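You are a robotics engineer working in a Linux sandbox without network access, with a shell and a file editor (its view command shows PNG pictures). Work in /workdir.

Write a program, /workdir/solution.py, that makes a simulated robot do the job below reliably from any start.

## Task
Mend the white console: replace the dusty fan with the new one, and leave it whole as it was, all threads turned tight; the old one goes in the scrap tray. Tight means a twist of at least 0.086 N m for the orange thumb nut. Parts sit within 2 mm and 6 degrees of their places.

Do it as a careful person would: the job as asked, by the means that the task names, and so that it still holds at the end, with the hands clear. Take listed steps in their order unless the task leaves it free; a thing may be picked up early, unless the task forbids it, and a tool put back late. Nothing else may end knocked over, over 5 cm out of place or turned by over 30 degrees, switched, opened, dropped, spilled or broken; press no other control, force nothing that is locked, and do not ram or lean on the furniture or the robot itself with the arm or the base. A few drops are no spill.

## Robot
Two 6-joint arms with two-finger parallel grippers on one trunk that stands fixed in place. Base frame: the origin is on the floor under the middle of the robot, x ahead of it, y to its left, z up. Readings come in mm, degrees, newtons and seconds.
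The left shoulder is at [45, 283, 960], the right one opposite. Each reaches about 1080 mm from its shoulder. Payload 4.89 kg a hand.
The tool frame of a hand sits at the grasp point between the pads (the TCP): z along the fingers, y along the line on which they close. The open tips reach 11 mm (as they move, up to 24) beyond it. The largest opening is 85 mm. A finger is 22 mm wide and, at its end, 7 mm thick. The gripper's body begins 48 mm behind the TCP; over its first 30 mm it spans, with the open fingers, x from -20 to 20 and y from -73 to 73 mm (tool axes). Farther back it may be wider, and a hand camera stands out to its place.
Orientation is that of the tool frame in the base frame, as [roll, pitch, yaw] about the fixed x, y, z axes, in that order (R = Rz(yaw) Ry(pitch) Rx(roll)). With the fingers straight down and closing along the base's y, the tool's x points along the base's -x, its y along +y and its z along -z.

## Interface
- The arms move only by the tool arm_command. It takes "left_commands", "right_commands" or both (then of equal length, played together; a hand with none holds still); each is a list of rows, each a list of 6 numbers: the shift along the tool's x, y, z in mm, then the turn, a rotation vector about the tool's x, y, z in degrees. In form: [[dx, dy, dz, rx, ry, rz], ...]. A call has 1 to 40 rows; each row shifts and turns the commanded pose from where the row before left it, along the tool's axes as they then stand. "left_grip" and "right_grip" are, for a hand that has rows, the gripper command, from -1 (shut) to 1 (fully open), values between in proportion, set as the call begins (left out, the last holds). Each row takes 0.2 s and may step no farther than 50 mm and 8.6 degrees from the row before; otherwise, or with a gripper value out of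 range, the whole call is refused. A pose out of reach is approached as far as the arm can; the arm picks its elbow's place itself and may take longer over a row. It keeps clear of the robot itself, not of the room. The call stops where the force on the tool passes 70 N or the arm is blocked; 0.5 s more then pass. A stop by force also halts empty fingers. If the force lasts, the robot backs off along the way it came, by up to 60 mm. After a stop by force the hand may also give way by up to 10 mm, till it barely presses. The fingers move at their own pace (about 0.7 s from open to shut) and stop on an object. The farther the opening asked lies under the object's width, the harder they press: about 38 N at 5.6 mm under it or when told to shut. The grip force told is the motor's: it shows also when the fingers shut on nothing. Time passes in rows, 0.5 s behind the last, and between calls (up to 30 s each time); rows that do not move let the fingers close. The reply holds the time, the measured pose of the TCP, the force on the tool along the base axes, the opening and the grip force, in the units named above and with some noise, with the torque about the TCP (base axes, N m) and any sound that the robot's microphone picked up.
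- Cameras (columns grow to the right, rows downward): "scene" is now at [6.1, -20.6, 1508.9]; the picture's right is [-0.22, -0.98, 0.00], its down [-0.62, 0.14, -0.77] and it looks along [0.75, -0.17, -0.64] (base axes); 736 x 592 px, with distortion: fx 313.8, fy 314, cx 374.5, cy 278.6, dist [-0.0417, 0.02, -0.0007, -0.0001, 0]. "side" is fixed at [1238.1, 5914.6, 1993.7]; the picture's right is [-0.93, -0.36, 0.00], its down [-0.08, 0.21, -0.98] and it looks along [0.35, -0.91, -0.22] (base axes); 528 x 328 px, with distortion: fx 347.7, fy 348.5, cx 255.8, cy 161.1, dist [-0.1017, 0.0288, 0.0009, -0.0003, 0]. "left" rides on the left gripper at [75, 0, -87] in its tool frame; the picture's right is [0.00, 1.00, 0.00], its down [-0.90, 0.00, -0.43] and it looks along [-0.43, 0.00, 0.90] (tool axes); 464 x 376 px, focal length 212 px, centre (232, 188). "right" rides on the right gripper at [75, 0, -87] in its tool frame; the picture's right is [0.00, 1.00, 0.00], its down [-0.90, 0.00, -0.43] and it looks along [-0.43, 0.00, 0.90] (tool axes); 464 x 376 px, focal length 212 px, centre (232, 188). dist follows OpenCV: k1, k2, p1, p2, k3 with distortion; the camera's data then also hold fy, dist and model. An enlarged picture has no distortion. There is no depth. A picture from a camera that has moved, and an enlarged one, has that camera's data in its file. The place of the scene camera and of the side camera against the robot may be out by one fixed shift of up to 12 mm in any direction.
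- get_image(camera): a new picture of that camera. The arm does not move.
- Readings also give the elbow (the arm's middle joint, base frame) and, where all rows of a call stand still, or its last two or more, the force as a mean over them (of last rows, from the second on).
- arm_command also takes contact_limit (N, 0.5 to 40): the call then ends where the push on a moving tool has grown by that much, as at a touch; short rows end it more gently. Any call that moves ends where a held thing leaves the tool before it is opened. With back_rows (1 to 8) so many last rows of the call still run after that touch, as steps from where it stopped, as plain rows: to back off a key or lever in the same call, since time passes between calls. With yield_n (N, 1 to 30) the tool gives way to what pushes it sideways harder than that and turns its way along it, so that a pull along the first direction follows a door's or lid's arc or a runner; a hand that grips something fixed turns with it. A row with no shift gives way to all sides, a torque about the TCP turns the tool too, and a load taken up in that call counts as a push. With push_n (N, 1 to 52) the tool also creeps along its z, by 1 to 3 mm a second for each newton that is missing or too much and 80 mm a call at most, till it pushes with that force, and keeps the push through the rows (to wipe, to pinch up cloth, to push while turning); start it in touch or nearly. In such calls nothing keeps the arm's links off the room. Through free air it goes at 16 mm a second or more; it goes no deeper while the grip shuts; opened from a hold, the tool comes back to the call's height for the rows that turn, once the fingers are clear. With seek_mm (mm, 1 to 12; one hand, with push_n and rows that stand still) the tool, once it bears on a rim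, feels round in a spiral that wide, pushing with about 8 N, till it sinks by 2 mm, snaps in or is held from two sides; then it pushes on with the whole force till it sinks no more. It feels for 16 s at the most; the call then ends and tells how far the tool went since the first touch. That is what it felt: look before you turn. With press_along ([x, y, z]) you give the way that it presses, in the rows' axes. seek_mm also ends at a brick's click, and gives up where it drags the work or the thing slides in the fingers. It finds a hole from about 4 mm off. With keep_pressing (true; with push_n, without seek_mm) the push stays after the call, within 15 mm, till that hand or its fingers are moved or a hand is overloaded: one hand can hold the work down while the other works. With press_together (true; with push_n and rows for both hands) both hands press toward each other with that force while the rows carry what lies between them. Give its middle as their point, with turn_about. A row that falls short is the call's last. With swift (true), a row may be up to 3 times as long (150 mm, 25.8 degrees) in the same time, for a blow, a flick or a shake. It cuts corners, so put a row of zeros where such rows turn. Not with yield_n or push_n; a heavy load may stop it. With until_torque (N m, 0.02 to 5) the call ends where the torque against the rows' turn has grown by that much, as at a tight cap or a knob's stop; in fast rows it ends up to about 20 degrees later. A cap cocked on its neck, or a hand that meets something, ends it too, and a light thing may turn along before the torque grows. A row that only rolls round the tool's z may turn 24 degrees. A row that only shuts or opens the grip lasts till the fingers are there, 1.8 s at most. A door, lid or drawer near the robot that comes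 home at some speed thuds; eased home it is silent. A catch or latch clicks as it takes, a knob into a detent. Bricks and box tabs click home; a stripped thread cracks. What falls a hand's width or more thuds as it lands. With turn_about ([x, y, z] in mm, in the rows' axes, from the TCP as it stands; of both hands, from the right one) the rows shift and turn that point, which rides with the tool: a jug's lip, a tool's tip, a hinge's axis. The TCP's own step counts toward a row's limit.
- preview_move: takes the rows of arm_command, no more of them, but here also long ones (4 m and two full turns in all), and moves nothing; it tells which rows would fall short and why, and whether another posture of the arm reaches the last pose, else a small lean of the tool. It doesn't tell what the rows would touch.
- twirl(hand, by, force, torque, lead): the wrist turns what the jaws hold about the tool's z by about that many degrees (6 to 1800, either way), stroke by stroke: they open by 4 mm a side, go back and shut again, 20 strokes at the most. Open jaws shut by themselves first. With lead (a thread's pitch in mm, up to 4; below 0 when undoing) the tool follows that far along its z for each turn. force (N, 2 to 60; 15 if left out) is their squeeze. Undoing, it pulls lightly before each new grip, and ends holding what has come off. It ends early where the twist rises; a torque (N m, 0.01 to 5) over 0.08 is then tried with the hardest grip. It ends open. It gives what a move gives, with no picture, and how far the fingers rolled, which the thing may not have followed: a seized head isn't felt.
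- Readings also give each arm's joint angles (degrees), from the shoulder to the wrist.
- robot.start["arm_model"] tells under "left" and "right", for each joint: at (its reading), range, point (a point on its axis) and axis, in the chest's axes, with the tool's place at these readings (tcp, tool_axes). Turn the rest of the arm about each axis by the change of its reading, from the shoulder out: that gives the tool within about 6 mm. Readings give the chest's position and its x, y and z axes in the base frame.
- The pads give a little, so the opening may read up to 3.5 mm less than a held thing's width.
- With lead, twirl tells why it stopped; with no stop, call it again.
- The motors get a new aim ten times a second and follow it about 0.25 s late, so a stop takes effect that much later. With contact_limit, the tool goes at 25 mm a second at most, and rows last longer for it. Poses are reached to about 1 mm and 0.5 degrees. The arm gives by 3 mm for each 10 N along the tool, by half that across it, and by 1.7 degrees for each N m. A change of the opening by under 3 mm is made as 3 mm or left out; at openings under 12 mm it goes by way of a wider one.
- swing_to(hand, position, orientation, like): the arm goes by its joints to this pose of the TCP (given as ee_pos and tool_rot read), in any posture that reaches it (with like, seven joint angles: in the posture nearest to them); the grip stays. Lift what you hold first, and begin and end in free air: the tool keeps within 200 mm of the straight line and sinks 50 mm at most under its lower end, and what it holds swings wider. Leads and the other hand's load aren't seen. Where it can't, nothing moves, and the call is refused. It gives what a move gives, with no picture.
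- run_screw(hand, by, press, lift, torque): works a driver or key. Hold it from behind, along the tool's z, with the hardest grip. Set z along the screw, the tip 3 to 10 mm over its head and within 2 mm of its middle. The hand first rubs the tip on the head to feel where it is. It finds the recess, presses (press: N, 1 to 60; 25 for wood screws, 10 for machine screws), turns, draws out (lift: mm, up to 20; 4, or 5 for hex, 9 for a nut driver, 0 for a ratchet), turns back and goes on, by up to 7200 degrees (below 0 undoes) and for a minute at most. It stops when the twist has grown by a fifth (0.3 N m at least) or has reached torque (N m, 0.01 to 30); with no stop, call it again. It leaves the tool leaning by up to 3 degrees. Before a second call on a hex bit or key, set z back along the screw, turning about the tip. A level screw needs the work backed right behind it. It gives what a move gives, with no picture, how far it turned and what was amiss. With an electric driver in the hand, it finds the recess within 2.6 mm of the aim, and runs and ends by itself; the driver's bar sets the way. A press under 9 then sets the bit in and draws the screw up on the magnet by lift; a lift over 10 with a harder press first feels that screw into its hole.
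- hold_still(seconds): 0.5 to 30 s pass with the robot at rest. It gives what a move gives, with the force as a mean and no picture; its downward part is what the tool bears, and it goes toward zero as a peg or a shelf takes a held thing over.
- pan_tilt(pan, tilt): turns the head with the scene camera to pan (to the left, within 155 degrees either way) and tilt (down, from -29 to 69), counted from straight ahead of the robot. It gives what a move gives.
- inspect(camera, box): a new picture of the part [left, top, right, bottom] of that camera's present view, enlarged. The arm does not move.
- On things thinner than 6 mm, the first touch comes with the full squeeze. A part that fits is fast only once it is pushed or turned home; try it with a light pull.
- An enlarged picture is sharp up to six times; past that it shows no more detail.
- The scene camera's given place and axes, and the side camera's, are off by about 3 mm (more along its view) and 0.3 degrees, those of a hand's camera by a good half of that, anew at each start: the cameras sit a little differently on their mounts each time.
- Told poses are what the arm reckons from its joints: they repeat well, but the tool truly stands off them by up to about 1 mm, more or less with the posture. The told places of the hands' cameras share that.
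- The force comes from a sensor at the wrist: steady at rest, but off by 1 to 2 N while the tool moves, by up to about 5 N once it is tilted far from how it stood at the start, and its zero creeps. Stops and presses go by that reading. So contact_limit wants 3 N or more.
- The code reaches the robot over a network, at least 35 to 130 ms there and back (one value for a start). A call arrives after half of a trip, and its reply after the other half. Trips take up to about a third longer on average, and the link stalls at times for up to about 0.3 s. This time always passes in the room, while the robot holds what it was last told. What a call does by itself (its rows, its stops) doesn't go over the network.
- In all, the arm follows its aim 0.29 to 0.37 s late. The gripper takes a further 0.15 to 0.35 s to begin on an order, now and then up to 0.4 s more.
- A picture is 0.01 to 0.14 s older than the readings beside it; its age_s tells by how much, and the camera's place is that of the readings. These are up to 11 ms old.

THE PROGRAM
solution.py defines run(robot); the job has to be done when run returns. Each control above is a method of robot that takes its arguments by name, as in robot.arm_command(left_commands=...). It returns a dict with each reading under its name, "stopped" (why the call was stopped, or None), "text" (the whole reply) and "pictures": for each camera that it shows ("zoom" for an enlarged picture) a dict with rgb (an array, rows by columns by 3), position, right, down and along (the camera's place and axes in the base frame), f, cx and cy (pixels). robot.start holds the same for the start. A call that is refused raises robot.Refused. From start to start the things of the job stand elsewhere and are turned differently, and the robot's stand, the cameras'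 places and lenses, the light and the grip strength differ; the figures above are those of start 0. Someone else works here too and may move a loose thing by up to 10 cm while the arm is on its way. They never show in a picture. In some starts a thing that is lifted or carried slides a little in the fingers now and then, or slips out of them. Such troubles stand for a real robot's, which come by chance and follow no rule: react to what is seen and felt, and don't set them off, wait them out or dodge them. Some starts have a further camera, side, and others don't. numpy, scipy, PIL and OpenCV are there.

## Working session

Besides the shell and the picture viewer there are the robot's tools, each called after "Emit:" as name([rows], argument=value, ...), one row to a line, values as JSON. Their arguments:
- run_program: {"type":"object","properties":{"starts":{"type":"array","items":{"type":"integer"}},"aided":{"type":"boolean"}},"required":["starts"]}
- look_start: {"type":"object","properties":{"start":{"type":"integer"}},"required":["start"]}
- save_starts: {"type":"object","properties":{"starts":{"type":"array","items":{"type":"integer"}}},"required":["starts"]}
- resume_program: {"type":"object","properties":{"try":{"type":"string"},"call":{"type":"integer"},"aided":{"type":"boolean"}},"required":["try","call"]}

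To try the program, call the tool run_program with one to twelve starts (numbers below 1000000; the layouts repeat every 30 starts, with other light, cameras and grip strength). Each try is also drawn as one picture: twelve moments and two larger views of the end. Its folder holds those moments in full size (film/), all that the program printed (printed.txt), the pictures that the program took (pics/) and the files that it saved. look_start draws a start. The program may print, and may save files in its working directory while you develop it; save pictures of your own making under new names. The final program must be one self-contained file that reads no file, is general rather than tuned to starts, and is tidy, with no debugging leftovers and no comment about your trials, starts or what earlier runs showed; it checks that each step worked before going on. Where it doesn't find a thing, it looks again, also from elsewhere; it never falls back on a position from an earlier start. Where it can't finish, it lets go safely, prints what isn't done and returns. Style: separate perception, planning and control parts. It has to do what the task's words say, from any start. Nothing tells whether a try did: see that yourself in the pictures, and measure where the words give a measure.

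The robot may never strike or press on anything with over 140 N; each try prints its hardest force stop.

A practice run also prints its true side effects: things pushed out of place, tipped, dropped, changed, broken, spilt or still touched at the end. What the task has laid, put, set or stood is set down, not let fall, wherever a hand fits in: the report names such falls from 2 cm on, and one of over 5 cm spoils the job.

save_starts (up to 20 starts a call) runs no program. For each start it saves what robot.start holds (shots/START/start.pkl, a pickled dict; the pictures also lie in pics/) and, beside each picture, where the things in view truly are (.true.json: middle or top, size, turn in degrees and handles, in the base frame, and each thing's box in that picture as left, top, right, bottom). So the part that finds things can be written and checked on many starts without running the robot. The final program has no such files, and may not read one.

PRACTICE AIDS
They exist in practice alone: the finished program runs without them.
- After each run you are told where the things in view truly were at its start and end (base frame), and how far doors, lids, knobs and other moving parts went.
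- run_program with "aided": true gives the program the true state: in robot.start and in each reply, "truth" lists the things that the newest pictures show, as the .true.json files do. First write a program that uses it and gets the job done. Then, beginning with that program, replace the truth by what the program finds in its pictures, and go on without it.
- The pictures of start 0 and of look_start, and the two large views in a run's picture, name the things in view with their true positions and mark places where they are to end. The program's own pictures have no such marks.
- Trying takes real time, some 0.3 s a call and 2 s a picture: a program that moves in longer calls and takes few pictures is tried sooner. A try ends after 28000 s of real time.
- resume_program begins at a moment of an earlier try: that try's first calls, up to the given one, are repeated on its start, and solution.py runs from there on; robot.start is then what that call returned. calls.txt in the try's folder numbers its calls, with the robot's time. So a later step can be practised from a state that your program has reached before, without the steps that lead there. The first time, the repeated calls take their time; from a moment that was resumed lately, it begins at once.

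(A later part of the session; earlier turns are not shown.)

View /workdir/dev/t.png

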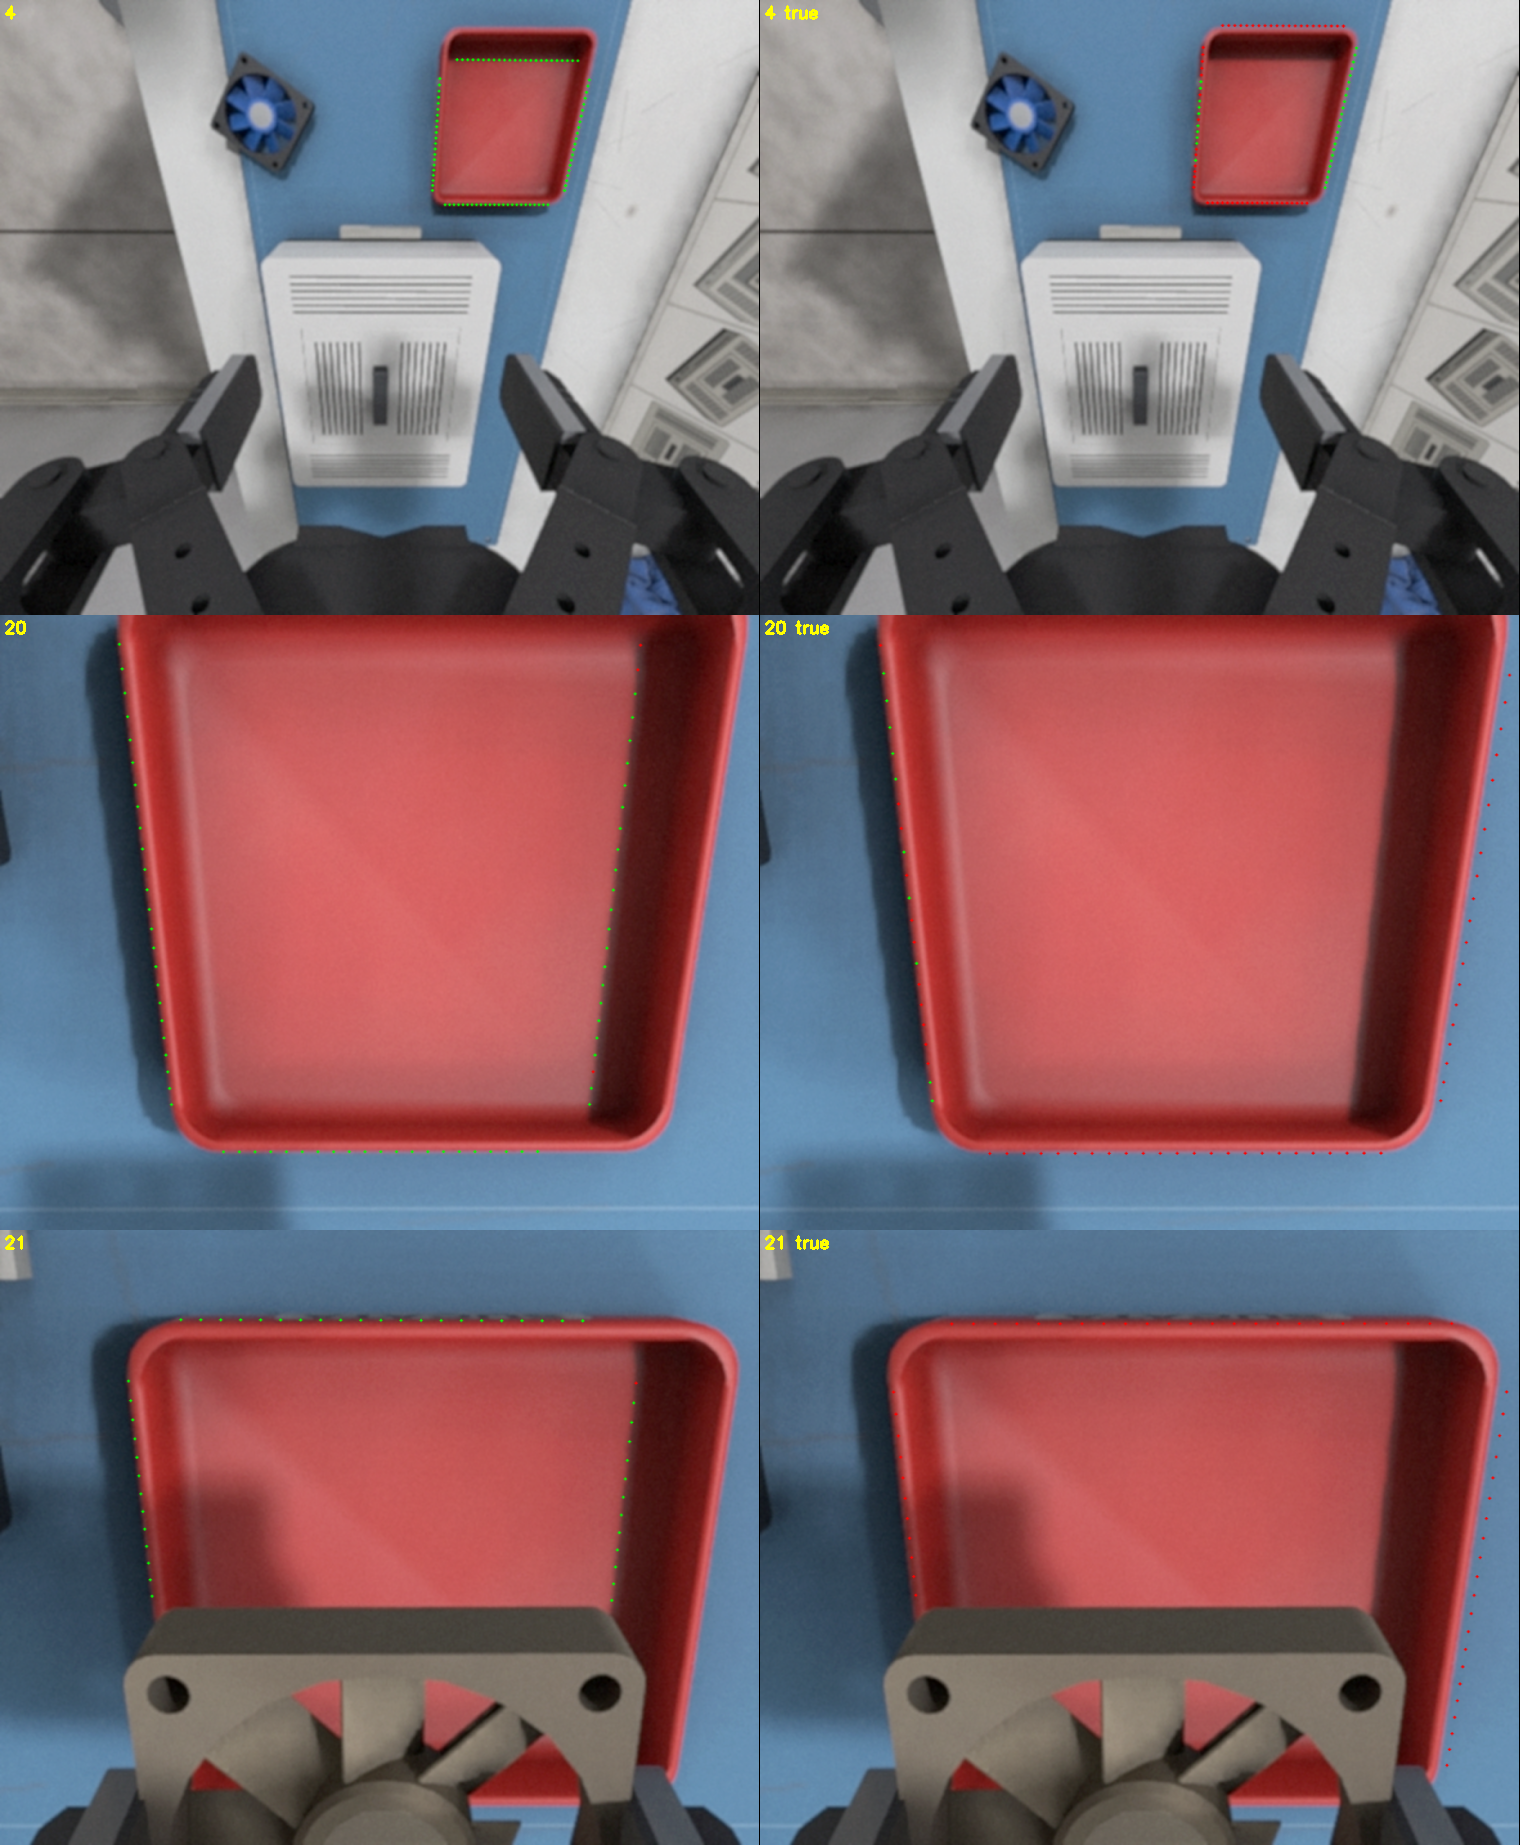

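```bash
cd /workdir && grep -n "^!!\|^put_in\|^screw_on" runs/032_start26/log.txt | head -20; n=$(grep -n "^put_in second nut" runs/032_start26/log.txt | head -1 | cut -d: -f1); dev/fl 032_start26 $n $((n+125)) 230
```

```text
321:put_in new fan t312 #167
369:put_in guard t346 #191
410:put_in second nut t374 #213
446:!! put_in Mishap the second nut does not go onto its stud
447:put_in second nut t414 #230
499:screw_on second nut t454 #253
1054:!! screw_on Mishap the second nut binds on its thread
1055:!! put_in Mishap the second nut binds on its thread
1056:put_in second nut t854 #539
1078:!! unscrew Mishap something is in the way of the fingers at the second nut
1079:!! take Mishap something is in the way of the fingers at the second nut
1080:!! put_in Mishap something is in the way of the fingers at the second nut
1081:put_in second nut t868 #552
1104:!! unscrew Mishap something is in the way of the fingers at the second nut
1105:!! take Mishap something is in the way of the fingers at the second nut
1106:!! put_in Mishap something is in the way of the fingers at the second nut
1107:put_in second nut t884 #566
1130:!! unscrew Mishap something is in the way of the fingers at the second nut
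1131:!! take Mishap something is in the way of the fingers at the second nut
1132:!! put_in Mishap something is in the way of the fingers at the second nut
put_in second nut t374 #213
take second nut t374 #213
find second nut t374 #213
examine second nut t374 #213
  #214 t376  n5 {'t_grip': 1.0} [-164.72  124.97   48.99] y-0.16 t0.53 j72 F [0.8, -0.5, 0.1] Tz 0.01 w 85.2 0.0 
  #216 t377  n2 {'t_grip': 1.0} [-239.25  124.05   49.18] y0.34 t0.29 j76 F [0.7, -0.5, 0.2] Tz -0.02 w 85.2 0.1 
    fit v39 NUT [-240.    124.19  -64.82] y7.20 t0.17 vs guess [-0.18 -0.02 14.    0.   -0.    7.2 ] q [1.0, 0.97, 0.75, 0.38] seen 0.57 0.1s
    fit v40 NUT [-241.79  124.23  -64.82] y9.51 t0.17 vs guess [-1.97  0.02 14.   -0.    0.    9.51] q [0.95, 0.9, 0.87, 0.31] seen 0.77 0.1s
close_on second nut t377 #217
  #218 t379  n1 {'t_grip': -0.36} [-241.16  123.7    49.47] y-0.16 t0.47 j77 F [0.8, -0.2, -0.3] Tz 0.0 w 26.8 0.1 
  #219 t384  n20 {'_limit': 6} [-240.51  124.6   -30.62] y-0.16 t0.40 j77 F [0.4, 0.1, 0.5] Tz 0.02 w 26.8 0.1 
  #220 t386  n4 {'_limit': 6} [-240.26  124.94  -44.02] y-0.16 t0.40 j77 F [0.2, -0.2, 0.2] Tz 0.0 w 26.8 0.1 
  #221 t387  n1 {'t_grip': -0.59} [-240.12  124.94  -43.92] y-0.16 t0.24 j77 F [0.3, 0.1, 0.0] Tz 0.0 w 17.5 0.1 
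  #222 t388  n1 {'t_grip': -1.0} [-240.12  124.94  -43.92] y-0.16 t0.24 j77 F [0.3, -0.1, 0.0] Tz 0.01 w 14.8 33.8 
      TRUE orange thumb nut [-237.93  124.77  -68.12] y-23.06 t0.17 tilt 1 {}
    held [-0.01  0.    0.14 -0.   -0.1   0.  ]
  #223 t389  n2 {'_limit': 21} [-240.06  125.02  -39.92] y-0.16 t0.24 j77 F [0.3, 0.4, -0.3] Tz -0.01 w 14.8 33.3 
      TRUE orange thumb nut [-237.94  124.78  -64.12] y-23.06 t0.17 tilt 1 {}
  #224 t390  n2 {} [-241.37  124.48   48.87] y-0.16 t0.15 j77 F [0.4, 0.0, -0.4] Tz -0.01 w 14.8 33.7 
      TRUE orange thumb nut [-239.6   124.88   24.88] y-23.06 t0.17 tilt 1 {}
lower_over_seat second nut t390 #224
  #225 t392  n6 {} [25.39 26.21 50.93] y0.34 t0.27 j56 F [0.2, 0.6, -0.6] Tz -0.01 w 14.8 34.3 
      TRUE orange thumb nut [26.16 25.62 27.74] y-23.06 t0.17 tilt 1 {}
      TRUE orange thumb nut [26.87 24.91 27.74] y-23.06 t0.17 tilt 1 {}
    fit v41 CONSOLE [ 0.04  0.24 -0.03] y0.05 t0.01 vs guess [ 0.04  0.24 -0.03  0.    0.01  0.05] q [0.94] seen 0.31 0.0s
  #227 t393  n1 {} [24.83 25.56 16.97] y-0.21 t0.43 j56 F [0.9, 0.2, -0.3] Tz 0.0 w 14.8 34.6 
      TRUE orange thumb nut [26.95 24.61 -7.22] y-23.11 t0.19 tilt 1 {}
  #228 t395  n3 {} [24.69 24.85 16.07] y-0.21 t0.26 j56 F [0.2, 0.2, 0.2] Tz 0.01 w 14.8 33.4 
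      TRUE orange thumb nut [26.24 23.9  -7.22] y-23.11 t0.19 tilt 1 {}
  #229 t396  n6 {'_limit': 4.0} [25.08 24.9   3.27] y-0.11 t0.18 j56 F [0.4, -0.1, 0.6] Tz 0.01 w 14.8 34.0 stopped in row 6 touch
      TRUE orange thumb nut [ 26.28  23.88 -20.22] y-23.11 t0.19 tilt 0 {}
  #230 t414  n2 {'push_n': 6, 'eek_mm': 3} [25.23 25.04  2.17] y-2.81 t1.13 j58 F [-5.4, 0.4, 5.8] Tz 0.0 w 14.8 33.4  the right tool went since the first touch: [0.3, -0.1, -1.3]
      TRUE orange thumb nut [ 26.28  23.88 -20.22] y-25.11 t0.19 tilt 0 {}
!! put_in Mishap the second nut does not go onto its stud
put_in second nut t414 #230
lay_aside  t414 #230
  #231 t415  n1 {} [26.5  26.23 47.18] y-3.11 t1.02 j59 F [0.3, 0.1, 0.2] Tz 0.01 w 15.2 33.8 
      TRUE new fan [  3.66  -0.14 -38.26] y-90.11 t0.19 tilt 2 {}
      TRUE fan guard [  3.61  -1.53 -23.26] y-0.11 t0.19 tilt 2 {}
      TRUE orange thumb nut [27.56 25.35 23.78] y-25.11 t0.19 tilt 6 {}
      TRUE white console [  4.46  -0.88 -67.26] y-0.11 t0.19 tilt 2 {}
  #232 t418  n6 {} [-240.11  123.83   50.75] y0.09 t0.13 j77 F [0.8, -0.1, 0.0] Tz -0.02 w 15.2 33.6 
      TRUE orange thumb nut [-238.13  123.44   26.85] y-22.11 t0.19 tilt 7 {}
set_down  t418 #232
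  #233 t419  n2 {} [-240.06  123.61  -12.75] y0.09 t0.07 j77 F [0.7, 0.0, 0.3] Tz -0.01 w 15.2 34.1 
      TRUE orange thumb nut [-237.94  123.37  -36.15] y-22.11 t0.19 tilt 6 {}
  #234 t422  n11 {'_limit': 4.0} [-239.89  123.64  -44.25] y0.09 t0.17 j77 F [-0.1, 0.5, 1.3] Tz 0.01 w 15.2 34.2 stopped in row 10 touch
      TRUE orange thumb nut [-237.84  123.33  -68.15] y-22.11 t0.19 tilt 6 {}
  #235 t423  n1 {'t_grip': -0.36} [-239.82  123.71  -44.15] y0.09 t0.17 j77 F [0.1, 0.3, 0.5] Tz 0.01 w 26.8 0.1 
      TRUE orange thumb nut [-237.84  123.33  -68.15] y-22.11 t0.19 tilt 0 {}
  #236 t425  n1 {} [-240.62  123.61  -14.25] y0.09 t0.17 j77 F [0.2, 0.4, -0.4] Tz -0.01 w 26.8 0.1 
take second nut t425 #236
find second nut t425 #236
examine second nut t425 #236
  #237 t426  n2 {} [-240.82  123.4    49.45] y0.09 t0.07 j77 F [0.2, -0.1, -0.6] Tz -0.04 w 26.8 0.0 
  #238 t428  n2 {'t_grip': 1.0} [-165.3   122.97   48.48] y0.19 t0.21 j71 F [0.3, 0.2, -0.3] Tz -0.01 w 85.2 0.1 
  #240 t429  n2 {'t_grip': 1.0} [-239.97  124.39   49.05] y-0.41 t0.44 j77 F [0.4, -0.3, -0.1] Tz -0.01 w 85.2 0.1 
    fit v42 NUT [-239.47  123.58  -64.88] y1.22 t0.19 vs guess [ 0.47  0.01 14.    0.   -0.    1.22] q [1.0, 0.78, 0.75, 0.44] seen 0.57 0.1s
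    fit v43 NUT [-239.62  123.4   -68.88] y-1.37 t0.18 vs guess [ 0.3  -0.17 10.    0.    0.01 -1.37] q [0.92, 0.9, 0.87, 0.33] seen 0.77 0.1s
close_on second nut t429 #241
  #242 t431  n1 {'t_grip': -0.36} [-239.75  123.75   48.85] y0.19 t0.54 j77 F [0.7, 0.0, -0.1] Tz 0.0 w 26.8 0.1 
  #243 t436  n20 {'_limit': 6} [-239.59  123.17  -29.25] y0.19 t0.21 j77 F [0.3, 0.2, 0.3] Tz -0.01 w 26.8 0.0 
  #244 t438  n4 {'_limit': 6} [-239.61  123.64  -43.55] y0.19 t0.21 j77 F [0.2, 0.1, 0.1] Tz 0.01 w 26.8 0.0 
  #245 t439  n1 {'t_grip': -0.59} [-239.61  123.64  -43.45] y0.19 t0.30 j77 F [0.3, 0.1, 0.3] Tz -0.01 w 17.5 0.0 
  #246 t440  n1 {'t_grip': -1.0} [-239.61  123.64  -43.45] y0.19 t0.30 j77 F [0.2, 0.1, 0.1] Tz 0.0 w 14.8 34.2 
      TRUE orange thumb nut [-237.84  123.33  -68.15] y-22.11 t0.19 tilt 2 {}
    held [-0.04  0.   -0.04 -0.    0.1  -0.  ]
  #247 t441  n2 {'_limit': 21} [-239.77  123.79  -39.05] y0.19 t0.30 j77 F [0.3, 0.4, -0.2] Tz -0.01 w 14.8 33.3 
      TRUE orange thumb nut [-237.85  123.33  -64.15] y-22.11 t0.19 tilt 2 {}
  #248 t442  n2 {} [-239.75  123.89   48.75] y0.19 t0.13 j77 F [0.5, -0.2, -0.5] Tz 0.0 w 14.8 33.7 
      TRUE orange thumb nut [-238.12  123.44   23.85] y-22.11 t0.19 tilt 2 {}
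lower_over_seat second nut t442 #248
  #249 t444  n6 {} [24.65 23.69 50.87] y-0.21 t0.10 j56 F [0.8, 0.6, -0.2] Tz -0.02 w 14.8 33.4 
      TRUE orange thumb nut [26.14 22.52 25.78] y-22.11 t0.19 tilt 1 {}
      TRUE orange thumb nut [26.14 22.52 25.78] y-22.11 t0.19 tilt 1 {}
    fit v44 CONSOLE [1.14 0.91 0.01] y-0.22 t0.00 vs guess [ 1.14  0.91  0.01 -0.   -0.   -0.22] q [0.43] seen 0.33 0.0s
  #251 t446  n1 {} [24.97 25.27 15.67] y-0.21 t0.10 j56 F [0.2, 0.0, 0.3] Tz 0.0 w 14.8 34.2 
      TRUE orange thumb nut [26.96 24.6  -9.22] y-22.11 t0.19 tilt 1 {}
  #252 t447  n6 {'_limit': 4.0} [25.05 25.06 13.67] y-0.21 t0.10 j56 F [0.1, -0.1, 1.0] Tz 0.0 w 14.8 33.5 stopped in row 3 touch
      TRUE orange thumb nut [ 26.96  24.6  -11.22] y-22.11 t0.19 tilt 1 {}
  #253 t454  n2 {'push_n': 6, 'eek_mm': 3} [26.47 24.63  9.78] y-0.31 t0.54 j56 F [0.0, -0.3, 1.0] Tz -0.01 w 14.8 33.9 stopped in row 2 it sank and bears again, or is held from two sides the right tool went since the first touch:
      TRUE new fan [  2.95  -0.84 -38.27] y-90.11 t0.19 tilt 2 {}
      TRUE orange thumb nut [ 27.68  23.89 -15.22] y-23.11 t0.19 tilt 2 {}
screw_on second nut t454 #253
  #254 t455  n1 {'t_grip': -0.44} [26.47 24.63  9.78] y-0.31 t0.54 j56 F [0.5, 0.1, 0.1] Tz -0.02 w 24.0 0.1 
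  #255 t458  n10 {} [26.47 24.77  9.68] y-136.01 t0.41 j-168 F [0.1, -0.1, -0.2] Tz -0.01 w 24.0 0.0 
  #256 t459  n1 {} [25.15 25.12  4.77] y-136.21 t0.39 j-168 F [0.1, -0.2, 0.8] Tz 0.0 w 24.0 0.4 
  #257 t460  n1 {'t_grip': -0.59} [25.08 25.05  4.97] y-136.21 t0.46 j-168 F [0.2, -0.3, 0.8] Tz -0.01 w 18.0 0.4 
      TRUE fan guard [  2.91  -0.82 -23.27] y-0.11 t0.19 tilt 2 {}
  #258 t461  n1 {'t_grip': -1.0} [26.13 23.84  4.88] y-136.21 t0.55 j-168 F [-0.3, -4.1, 0.3] Tz 0.0 w 14.8 33.8 
  #259 t462  n2 {'_limit': 4.0} [26.06 23.91  4.88] y-136.21 t0.50 j-168 F [-0.3, -2.5, 0.6] Tz 0.02 w 14.8 33.1 stopped in row 2 touch
  #260 t463  n1 {} [26.06 23.91  4.88] y-136.21 t0.63 j-168 F [-1.6, -5.5, 2.9] Tz 0.02 w 14.8 34.0 
      TRUE orange thumb nut [ 27.68  23.89 -15.22] y-23.11 t0.19 tilt 2 {}
  #261 t465  n15 {'torque': 0.06, 't_grip': -1.0} [25.99 24.97  4.87] y159.99 t0.62 j-104 F [0.2, 0.4, 0.4] Tz -0.04 w 14.8 33.7 stopped in row 5 the torque grew by the amount asked
      TRUE new fan [  4.37  -0.84 -38.26] y-90.11 t0.19 tilt 2 {}
      TRUE fan guard [  3.61  -1.53 -23.26] y0.89 t0.19 tilt 2 {}
      TRUE orange thumb nut [ 27.68  23.89 -15.22] y-86.11 t0.19 tilt 2 {}
  #262 t467  n4 {'t_grip': -0.44} [25.71 24.83  4.87] y-135.91 t0.83 j-168 F [0.6, 0.1, 0.1] Tz 0.0 w 23.5 0.1 
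tighten  t467 #262
  #263 t468  n4 {} [25.71 24.83  4.87] y-136.11 t0.83 j-168 F [0.6, -0.1, -0.1] Tz 0.0 w 23.5 0.0 
  #264 t470  n1 {'t_grip': -1.0} [26.13 24.13  5.18] y-136.11 t0.95 j-168 F [0.3, -2.8, 0.7] Tz -0.02 w 15.5 34.4 
  #265 t471  n3 {} [26.13 24.13  5.18] y-142.01 t0.92 j-162 F [0.3, -2.8, 0.4] Tz 0.01 w 15.5 34.2 
      TRUE orange thumb nut [ 27.68  23.89 -15.22] y-92.11 t0.19 tilt 2 {}
  #266 t473  n3 {} [26.06 24.2   5.18] y-148.21 t1.02 j-156 F [-0.1, -3.6, 0.6] Tz -0.01 w 15.5 33.8 
      TRUE orange thumb nut [ 27.68  23.89 -15.22] y-98.11 t0.19 tilt 2 {}
  #267 t474  n3 {} [26.06 24.34  5.18] y-154.01 t0.71 j-150 F [-0.6, -3.7, 0.0] Tz 0.01 w 15.5 33.5 
      TRUE orange thumb nut [ 27.68  23.89 -15.22] y-104.11 t0.19 tilt 2 {}
  #268 t475  n3 {} [25.99 24.41  5.08] y-160.11 t0.81 j-144 F [-0.6, -3.0, 0.2] Tz 0.0 w 15.5 33.8 
      TRUE orange thumb nut [ 27.68  23.89 -15.22] y-110.11 t0.19 tilt 2 {}
  #269 t476  n3 {} [25.99 24.41  5.08] y-166.31 t0.76 j-138 F [-0.3, -3.5, 0.0] Tz -0.01 w 15.5 33.5 
      TRUE orange thumb nut [ 27.68  23.89 -15.22] y-116.11 t0.19 tilt 2 {}
  #270 t478  n3 {} [25.99 24.55  5.08] y-172.11 t0.77 j-132 F [-0.6, -3.5, -0.1] Tz 0.01 w 15.5 33.6 
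      TRUE orange thumb nut [ 27.68  23.89 -15.22] y-122.11 t0.19 tilt 2 {}
  #271 t479  n3 {} [25.99 24.55  5.08] y-178.21 t0.78 j-126 F [0.1, -0.4, 0.4] Tz 0.0 w 15.5 33.6 
      TRUE new fan [  3.66  -0.14 -38.26] y-89.11 t0.19 tilt 2 {}
      TRUE orange thumb nut [ 27.68  23.89 -15.22] y-128.11 t0.19 tilt 2 {}
  #272 t480  n3 {} [25.92 24.62  5.07] y175.89 t0.82 j-120 F [-0.6, -0.5, 1.0] Tz 0.0 w 15.5 33.7 
      TRUE orange thumb nut [ 27.68  23.89 -15.22] y-134.11 t0.19 tilt 2 {}
  #273 t482  n3 {} [25.99 24.69  5.08] y169.89 t0.86 j-114 F [0.5, 0.2, 0.3] Tz 0.0 w 15.5 34.0 
      TRUE orange thumb nut [ 27.68  23.89 -15.22] y-140.11 t0.19 tilt 2 {}
```

```bash
cd /workdir && for s in 1 5 8 22; do echo "=== $s"; n=$(grep -n "^!!.*did not get hold" runs/032_start$s/log.txt | head -1 | cut -d: -f1); dev/fl 032_start$s $((n-22)) $((n+1)) 200; done
```

```text
=== 1
    fit v37 GUARD [  0.24  -0.39 -26.84] y-0.01 t0.09 vs guess [ 0.24 -0.39  0.16  0.01 -0.09 -0.01] q [0.87, 0.38, 0.3] seen 1.00 0.1s
STEP 10 call 210
put_in second nut t366 #210
take second nut t366 #210
find second nut t366 #210
examine second nut t366 #210
  #211 t368  n3 {'t_grip': 1.0} [-135.21  -10.83   50.64] y-0.06 t0.31 j72 F [0.7, 0.4, -0.8] Tz 0.01 w 84.8 0.1 
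  #213 t370  n2 {'t_grip': 1.0} [-210.87  -11.46   49.67] y-0.06 t0.28 j78 F [1.2, 0.9, -0.2] Tz 0.02 w 84.8 0.0 
    fit v38 NUT [-211.03  -11.3   -63.92] y2.57 t0.09 vs guess [ 0.11 -0.04 14.    0.   -0.    2.57] q [1.0, 0.75, 0.73, 0.41] seen 0.57 0.1s
    fit v39 NUT [-211.47  -10.74  -67.92] y1.49 t0.09 vs guess [-0.32  0.52 10.   -0.    0.    1.49] q [0.91, 0.9, 0.88, 0.34] seen 0.78 0.1s
close_on second nut t370 #214
  #215 t373  n1 {'t_grip': -0.36} [-212.85  -10.19   50.06] y-0.06 t0.12 j78 F [0.4, 0.2, -1.3] Tz 0.02 w 27.1 0.1 
  #216 t377  n20 {'_limit': 6} [-213.09  -10.37  -27.34] y-0.06 t0.09 j78 F [0.7, 0.1, -0.7] Tz 0.01 w 26.8 0.0 
      TRUE orange thumb nut [-277.37   -9.87  -67.62] y-31.06 t0.09 tilt 0 {}
  #217 t379  n3 {} [-213.16  -10.59  -27.44] y-0.06 t0.09 j78 F [0.5, 0.8, -0.5] Tz 0.0 w 27.1 0.1 
  #218 t380  n3 {} [-211.74  -10.45  -27.84] y0.04 t0.09 j78 F [0.6, 0.3, -1.2] Tz 0.01 w 27.1 0.1 
  #219 t382  n4 {'_limit': 6} [-211.82  -10.39  -40.84] y0.04 t0.12 j78 F [0.6, 0.2, -0.7] Tz 0.02 w 26.8 0.1 
  #220 t383  n1 {'t_grip': -0.59} [-211.89  -10.46  -40.84] y0.04 t0.12 j78 F [0.3, 0.1, -0.5] Tz 0.03 w 18.0 0.1 
  #221 t384  n1 {'t_grip': -1.0} [-211.89  -10.46  -40.84] y0.04 t0.12 j78 F [0.5, 0.0, -0.6] Tz 0.02 w 0.0 35.7 
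  #222 t386  n1 {'t_grip': -0.36} [-211.89  -10.46  -40.84] y0.04 t0.12 j78 F [0.4, 0.1, -0.3] Tz 0.03 w 26.8 0.1 
!! close_on Mishap the fingers did not get hold of the second nut
!! take Mishap the fingers did not get hold of the second nut
=== 5
    fit v47 CONSOLE [ 0.22 -0.04 -0.06] y0.01 t0.01 vs guess [ 0.22 -0.04 -0.06  0.01 -0.    0.01] q [1.0] seen 0.95 0.0s
    fit v48 NUT [-25.09 -25.01 -25.  ] y-1.05 t0.00 vs guess [-0.09 -0.01  0.    0.    0.   -1.05] q [0.92, 0.3, 0.16] seen 0.76 0.0s
STEP 12 call 329
put_in dust filter t619 #329
take dust filter t619 #329
find dust filter t619 #329
examine dust filter t619 #329
  #330 t623  n8 {'t_grip': 1.0} [334.2  -29.42  52.79] y0.21 t0.25 j25 F [-1.3, 1.7, -0.4] Tz 0.01 w 84.7 0.1 
  #332 t625  n2 {'t_grip': 1.0} [260.3  -30.43  49.73] y0.21 t0.25 j29 F [-0.9, 1.2, -0.5] Tz 0.0 w 84.7 0.0 
    fit v49 FILTER [260.24 -30.09 -66.62] y0.18 t0.14 vs guess [ 0.72 -0.38 11.19 -0.18  0.1   0.11] q [0.97, 0.97, 0.97, 0.97] seen 0.72 0.7s
    fit v50 FILTER [259.79 -30.09 -66.93] y0.19 t0.17 vs guess [ 0.27 -0.37 10.88 -0.18 -0.05  0.12] q [0.96, 0.96, 0.96, 0.96] seen 0.77 0.7s
close_on dust filter t625 #333
  #334 t628  n1 {'t_grip': -0.46} [259.5  -29.83  49.73] y0.11 t0.25 j30 F [-0.9, 1.1, -0.5] Tz 0.0 w 22.8 0.0 
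  #335 t633  n19 {'_limit': 6} [259.86 -29.67 -24.07] y0.11 t0.46 j29 F [-0.9, 1.2, -0.2] Tz 0.01 w 22.8 0.0 
      TRUE dust filter [290.29  41.77 -67.89] y0.01 t0.07 tilt 0 {}
  #336 t634  n3 {'_limit': 6} [259.87 -29.66 -35.57] y0.11 t0.46 j29 F [-0.9, 1.6, 0.2] Tz 0.01 w 22.8 0.0 
  #337 t635  n1 {'t_grip': -0.68} [259.87 -29.66 -35.47] y0.11 t0.46 j29 F [-0.8, 1.8, 0.1] Tz 0.02 w 14.1 0.0 
  #338 t637  n1 {'t_grip': -1.0} [259.87 -29.66 -35.47] y0.11 t0.46 j29 F [-0.8, 1.7, 0.0] Tz 0.02 w 0.0 35.5 
  #339 t638  n1 {'t_grip': -0.46} [259.87 -29.66 -35.47] y0.11 t0.46 j29 F [-0.7, 1.9, 0.1] Tz 0.02 w 22.8 0.2 
!! close_on Mishap the fingers did not get hold of the dust filter
!! take Mishap the fingers did not get hold of the dust filter
=== 8
    fit v51 CONSOLE [-0.08  0.29  0.04] y0.01 t0.02 vs guess [-0.08  0.29  0.04 -0.01 -0.02  0.01] q [1.0] seen 0.96 0.0s
    fit v52 NUT [-25.04 -24.94 -25.  ] y-0.71 t0.00 vs guess [-0.04  0.06  0.    0.    0.   -0.71] q [0.93, 0.38, 0.19] seen 0.77 0.0s
STEP 12 call 350
put_in dust filter t676 #350
take dust filter t676 #350
find dust filter t676 #350
examine dust filter t676 #350
  #351 t679  n8 {'t_grip': 1.0} [-344.01   15.52   51.79] y-0.08 t0.20 j81 F [-0.1, -0.4, 0.2] Tz 0.01 w 85.0 0.1 
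  #353 t680  n2 {'t_grip': 1.0} [-419.39   15.35   49.28] y-0.08 t0.20 j86 F [-0.1, -0.7, 0.3] Tz 0.05 w 85.0 0.0 
    fit v53 FILTER [-419.43   15.68  -77.36] y-0.27 t0.17 vs guess [ 0.32 -0.23  0.71 -0.1  -0.05 -0.08] q [1.0, 1.0, 1.0, 1.0] seen 0.77 0.6s
    fit v54 FILTER [-419.81   15.61  -77.21] y-0.28 t0.11 vs guess [-0.06 -0.31  0.85 -0.04 -0.05 -0.08] q [0.99, 0.99, 0.98, 0.98] seen 0.77 0.6s
close_on dust filter t680 #354
  #355 t683  n1 {'t_grip': -0.46} [-420.73   16.13   50.48] y-0.07 t0.40 j86 F [-0.1, -0.2, 0.6] Tz 0.03 w 23.1 0.0 
  #356 t688  n22 {'_limit': 6} [-420.37   15.7   -33.52] y-0.47 t0.15 j87 F [0.2, 0.1, 0.2] Tz 0.02 w 23.1 0.0 
      TRUE dust filter [-454.32   21.95  -78.03] y0.13 t0.05 tilt 0 {}
  #357 t690  n4 {'_limit': 6} [-420.44   15.9   -45.72] y-0.47 t0.15 j87 F [0.0, -0.3, 0.5] Tz 0.04 w 23.1 0.1 
  #358 t691  n1 {'t_grip': -0.68} [-420.44   15.9   -45.82] y-0.47 t0.15 j87 F [0.1, -0.4, 0.6] Tz 0.04 w 13.3 0.2 
  #359 t693  n1 {'t_grip': -1.0} [-420.44   15.9   -45.82] y-0.47 t0.15 j87 F [0.1, -0.3, 0.6] Tz 0.04 w 0.0 30.5 
  #360 t694  n1 {'t_grip': -0.46} [-420.44   15.9   -45.82] y-0.47 t0.15 j87 F [0.1, -0.4, 0.5] Tz 0.03 w 22.8 0.0 
!! close_on Mishap the fingers did not get hold of the dust filter
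!! take Mishap the fingers did not get hold of the dust filter
=== 22
    fit v38 GUARD [  0.12   0.53 -26.8 ] y-0.18 t0.11 vs guess [ 0.12  0.53  0.2   0.04 -0.11 -0.18] q [0.89, 0.46, 0.42] seen 1.00 0.1s
STEP 10 call 214
put_in second nut t380 #214
take second nut t380 #214
find second nut t380 #214
examine second nut t380 #214
  #215 t382  n6 {'t_grip': 1.0} [235.89 129.64  50.38] y0.15 t0.26 j42 F [0.1, 0.4, 0.1] Tz -0.01 w 85.1 0.0 
  #217 t383  n2 {'t_grip': 1.0} [158.89 129.03  50.14] y-0.35 t0.43 j48 F [0.3, -0.3, 0.2] Tz 0.0 w 85.1 0.0 
    fit v39 NUT [159.39 129.2  -67.56] y0.78 t0.12 vs guess [-0.42 -0.18 10.    0.   -0.    0.78] q [1.0, 0.86, 0.75, 0.42] seen 0.57 0.1s
    fit v40 NUT [157.04 129.41 -63.56] y4.87 t0.12 vs guess [-2.77  0.03 14.   -0.    0.    4.87] q [0.93, 0.9, 0.88, 0.33] seen 0.77 0.1s
close_on second nut t383 #218
  #219 t385  n1 {'t_grip': -0.36} [159.19 130.03  50.44] y0.05 t0.19 j48 F [0.0, 0.0, 0.3] Tz -0.01 w 26.7 0.0 
  #220 t390  n21 {'_limit': 6} [159.44 129.83 -29.16] y0.05 t0.19 j48 F [0.2, 0.2, 0.3] Tz 0.01 w 26.7 0.1 
      TRUE orange thumb nut [ 95.55 152.2  -67.65] y-19.85 t0.12 tilt 0 {}
  #221 t392  n3 {} [159.24 129.83 -29.16] y0.05 t0.28 j48 F [0.2, 0.1, 0.4] Tz 0.0 w 26.7 0.0 
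  #222 t393  n4 {'_limit': 6} [159.36 130.14 -43.66] y0.05 t0.28 j48 F [0.0, 0.3, 1.4] Tz 0.0 w 26.7 0.4 
  #223 t394  n1 {'t_grip': -0.59} [159.36 130.14 -43.26] y0.05 t0.19 j48 F [-0.1, 0.4, 1.2] Tz -0.01 w 17.5 0.3 
  #224 t396  n1 {'t_grip': -1.0} [159.16 130.04 -43.66] y0.05 t0.19 j48 F [-0.4, 0.7, 2.4] Tz 0.0 w 0.0 30.9 
  #225 t397  n1 {'t_grip': -0.36} [159.16 130.04 -43.66] y0.05 t0.19 j48 F [0.0, 0.0, 0.0] Tz 0.0 w 26.7 0.1 
!! close_on Mishap the fingers did not get hold of the second nut
!! take Mishap the fingers did not get hold of the second nut
```

```bash
cd /workdir && n=$(grep -n "^!!" runs/032_start21/log.txt | head -1 | cut -d: -f1); dev/fl 032_start21 $((n-22)) $((n+50)) 300
```

```text
  #276 t523  n3 {} [-163.32  -39.14  -28.32] y-0.10 t0.12 j84 F [0.0, 0.2, 0.2] Tz 0.01 w 27.7 0.1 
  #277 t524  n3 {} [-164.02  -40.04  -28.12] y0.10 t0.12 j84 F [0.1, 0.0, 0.3] Tz 0.01 w 27.7 0.1 
  #278 t526  n4 {'_limit': 6} [-163.73  -40.33  -42.92] y0.10 t0.12 j84 F [0.1, 0.1, 0.1] Tz 0.02 w 27.7 0.0 
  #279 t527  n1 {'t_grip': -0.59} [-163.73  -40.43  -42.92] y0.10 t0.12 j84 F [0.3, 0.1, 0.5] Tz 0.02 w 17.5 0.0 
  #280 t528  n1 {'t_grip': -1.0} [-163.73  -40.43  -42.92] y0.10 t0.12 j84 F [-0.1, 0.5, 0.5] Tz 0.02 w 14.8 33.8 
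      TRUE orange thumb nut [-164.24  -40.72  -67.12] y-21.10 t0.03 tilt 1 {}
    held [-0.14  0.    0.38  0.   -0.1  -0.  ]
  #281 t530  n2 {'_limit': 21} [-163.73  -40.53  -38.92] y0.10 t0.12 j84 F [0.0, 0.1, -0.2] Tz 0.0 w 14.8 33.9 
      TRUE orange thumb nut [-164.24  -40.73  -63.12] y-21.10 t0.03 tilt 1 {}
  #282 t531  n2 {} [-164.39  -40.26   50.48] y0.10 t0.12 j84 F [0.1, 0.3, -0.2] Tz 0.0 w 14.8 34.1 
      TRUE orange thumb nut [-165.2   -39.75   26.88] y-21.10 t0.03 tilt 1 {}
lower_over_seat first nut t531 #282
  #283 t532  n3 {} [-24.47 -25.51  49.63] y0.10 t0.12 j61 F [0.6, 0.2, -0.1] Tz 0.01 w 14.8 33.4 
      TRUE orange thumb nut [-25.18 -25.    25.83] y-21.10 t0.03 tilt 1 {}
    fit v46 CONSOLE [-0.09  0.01 -0.  ] y0.00 t0.04 vs guess [-0.09  0.01 -0.   -0.01 -0.04  0.  ] q [1.0] seen 0.62 0.0s
  #285 t534  n1 {} [-25.08 -24.91  16.84] y0.10 t0.16 j61 F [0.0, 0.2, 0.4] Tz 0.02 w 14.8 33.9 
      TRUE orange thumb nut [-25.1  -25.    -7.16] y-21.10 t0.06 tilt 1 {}
  #286 t536  n6 {'_limit': 4.0} [-24.69 -25.1    2.14] y0.10 t0.16 j61 F [0.5, 0.4, 0.6] Tz 0.01 w 14.8 34.5 stopped in row 6 touch
      TRUE orange thumb nut [-25.11 -24.99 -21.16] y-21.10 t0.06 tilt 0 {}
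  #287 t553  n2 {'push_n': 6, 'eek_mm': 3} [-24.89 -24.9    1.64] y3.00 t0.20 j58 F [-2.5, -3.4, 3.8] Tz 0.02 w 14.8 34.3  the right tool went since the first touch: [0.2, 0.2, -0.5]
      TRUE orange thumb nut [-25.11 -24.99 -21.16] y-20.10 t0.06 tilt 0 {}
!! put_in Mishap the first nut does not go onto its stud
put_in first nut t553 #287
lay_aside  t553 #287
  #288 t554  n2 {} [-25.64 -24.12  49.45] y3.00 t0.42 j58 F [0.0, 0.2, -0.1] Tz -0.01 w 14.8 33.2 
      TRUE orange thumb nut [-26.06 -24.01  26.85] y-20.10 t0.06 tilt 0 {}
  #289 t556  n3 {} [-162.97  -40.28   49.98] y0.10 t0.29 j84 F [-0.1, 0.1, 0.2] Tz 0.01 w 14.8 33.8 
      TRUE orange thumb nut [-164.09  -40.76   26.98] y-23.10 t0.06 tilt 0 {}
set_down  t556 #289
  #290 t557  n2 {} [-164.23  -39.95  -12.02] y0.10 t0.29 j84 F [0.2, 0.1, 0.2] Tz 0.02 w 14.8 33.8 
      TRUE orange thumb nut [-165.16  -39.74  -35.02] y-23.10 t0.06 tilt 0 {}
  #291 t560  n12 {'_limit': 4.0} [-164.66  -39.43  -42.92] y0.10 t0.20 j84 F [1.3, 0.7, 1.9] Tz 0.0 w 14.8 33.7 stopped in row 11 the force on the tool passed its limit at 70 N (the readings are from after the stop) stops so far: 1, the hardest at 70 N
      TRUE orange thumb nut [-165.19  -39.72  -66.02] y-23.10 t0.06 tilt 0 {}
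  #292 t562  n1 {'t_grip': -0.36} [-164.56  -39.93  -43.32] y0.10 t0.18 j84 F [0.3, 0.5, -0.1] Tz 0.02 w 27.0 0.0  stops so far: 1, the hardest at 70 N
      TRUE orange thumb nut [-165.19  -40.72  -68.02] y-23.10 t0.06 tilt 0 {}
  #293 t563  n1 {} [-164.33  -40.05  -13.62] y0.10 t0.16 j84 F [0.3, -0.3, 0.1] Tz 0.0 w 27.0 0.1  stops so far: 1, the hardest at 70 N
take first nut t563 #293
find first nut t563 #293
examine first nut t563 #293
  #294 t564  n2 {} [-164.27  -40.07   50.28] y0.10 t0.16 j84 F [0.0, 0.5, -0.1] Tz -0.01 w 27.0 0.0  stops so far: 1, the hardest at 70 N
  #295 t566  n2 {'t_grip': 1.0} [-89.57 -39.51  50.5 ] y0.20 t0.24 j71 F [0.1, 0.3, 0.3] Tz 0.01 w 85.1 0.1  stops so far: 1, the hardest at 70 N
  #297 t567  n2 {'t_grip': 1.0} [-165.27  -39.27   49.48] y-0.20 t0.33 j85 F [-0.2, 0.1, 0.4] Tz 0.01 w 85.1 0.1  stops so far: 1, the hardest at 70 N
    fit v47 NUT [-164.81  -40.97  -67.85] y0.19 t0.06 vs guess [ 0.06 -1.59 10.   -0.    0.    0.19] q [1.0, 0.97, 0.94, 0.44] seen 0.57 0.1s
    fit v48 NUT [-166.58  -40.59  -63.85] y-5.13 t0.07 vs guess [-1.72 -1.21 14.    0.    0.   -5.13] q [0.95, 0.94, 0.93, 0.32] seen 0.77 0.1s
close_on first nut t567 #298
  #299 t570  n1 {'t_grip': -0.36} [-164.57  -39.47   50.58] y-0.20 t0.31 j85 F [0.5, 0.1, 0.0] Tz 0.0 w 27.0 0.1  stops so far: 1, the hardest at 70 N
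  #300 t574  n20 {'_limit': 6} [-164.55  -41.44  -29.92] y0.10 t0.06 j84 F [0.1, 0.1, 0.4] Tz 0.03 w 27.0 0.1  stops so far: 1, the hardest at 70 N
  #301 t576  n3 {} [-164.45  -41.24  -29.92] y0.30 t0.14 j84 F [0.1, 0.2, 0.2] Tz 0.01 w 27.0 0.0  stops so far: 1, the hardest at 70 N
  #302 t577  n3 {} [-165.05  -40.14  -29.82] y-0.10 t0.14 j85 F [0.0, 0.0, 0.2] Tz 0.01 w 27.0 0.0  stops so far: 1, the hardest at 70 N
  #303 t579  n3 {} [-164.95  -40.44  -29.72] y-0.00 t0.13 j85 F [0.2, 0.2, 0.3] Tz 0.01 w 27.0 0.2  stops so far: 1, the hardest at 70 N
  #304 t580  n4 {'_limit': 6} [-164.96  -40.63  -42.72] y-0.00 t0.13 j85 F [0.4, 0.4, 0.2] Tz 0.02 w 27.0 0.0  stops so far: 1, the hardest at 70 N
  #305 t582  n1 {'t_grip': -0.59} [-165.06  -40.63  -42.72] y-0.00 t0.13 j85 F [-0.2, 0.3, 0.4] Tz 0.02 w 17.5 0.1  stops so far: 1, the hardest at 70 N
  #306 t583  n1 {'t_grip': -1.0} [-165.06  -40.63  -42.72] y-0.00 t0.13 j85 F [0.4, 0.0, 0.3] Tz 0.02 w 15.2 34.1  stops so far: 1, the hardest at 70 N
      TRUE orange thumb nut [-165.19  -40.72  -68.02] y-23.10 t0.06 tilt 3 {}
    held [ 0.26  0.   -0.24 -0.    0.1   0.  ]
  #307 t584  n2 {'_limit': 21} [-165.06  -40.63  -38.82] y-0.00 t0.13 j85 F [0.0, 0.0, 0.2] Tz 0.0 w 15.2 33.9  stops so far: 1, the hardest at 70 N
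      TRUE orange thumb nut [-165.19  -40.72  -64.02] y-23.10 t0.06 tilt 3 {}
  #308 t586  n2 {} [-163.97  -41.17   50.08] y-0.00 t0.13 j84 F [0.3, 0.3, 0.1] Tz 0.0 w 15.2 33.9  stops so far: 1, the hardest at 70 N
      TRUE orange thumb nut [-164.1   -40.76   24.98] y-23.10 t0.06 tilt 3 {}
lower_over_seat first nut t586 #308
  #309 t587  n3 {} [-25.54 -24.82  50.15] y-0.00 t0.13 j61 F [0.5, 0.4, -0.1] Tz 0.01 w 15.2 34.1  stops so far: 1, the hardest at 70 N
      TRUE orange thumb nut [-25.07 -25.01  24.84] y-23.10 t0.06 tilt 3 {}
      TRUE orange thumb nut [-26.07 -25.01  24.85] y-23.10 t0.06 tilt 3 {}
    fit v49 CONSOLE [-0.15  0.08  0.1 ] y0.04 t0.02 vs guess [-0.15  0.08  0.1  -0.01 -0.01  0.04] q [1.0] seen 0.62 0.0s
  #311 t588  n1 {} [-26.04 -25.27  16.44] y-0.04 t0.14 j61 F [0.1, 0.4, 0.5] Tz 0.02 w 15.2 33.5  stops so far: 1, the hardest at 70 N
      TRUE orange thumb nut [-25.98 -25.05  -9.26] y-23.14 t0.08 tilt 3 {}
  #312 t590  n3 {} [-25.24 -24.57  16.24] y0.06 t0.14 j61 F [-0.1, 0.1, 0.2] Tz 0.01 w 15.2 33.8  stops so far: 1, the hardest at 70 N
      TRUE orange thumb nut [-24.97 -24.05  -9.26] y-22.14 t0.08 tilt 3 {}
  #313 t591  n3 {} [-25.54 -24.87  16.24] y0.06 t0.18 j61 F [0.1, 0.0, 0.1] Tz 0.02 w 15.2 33.4  stops so far: 1, the hardest at 70 N
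```

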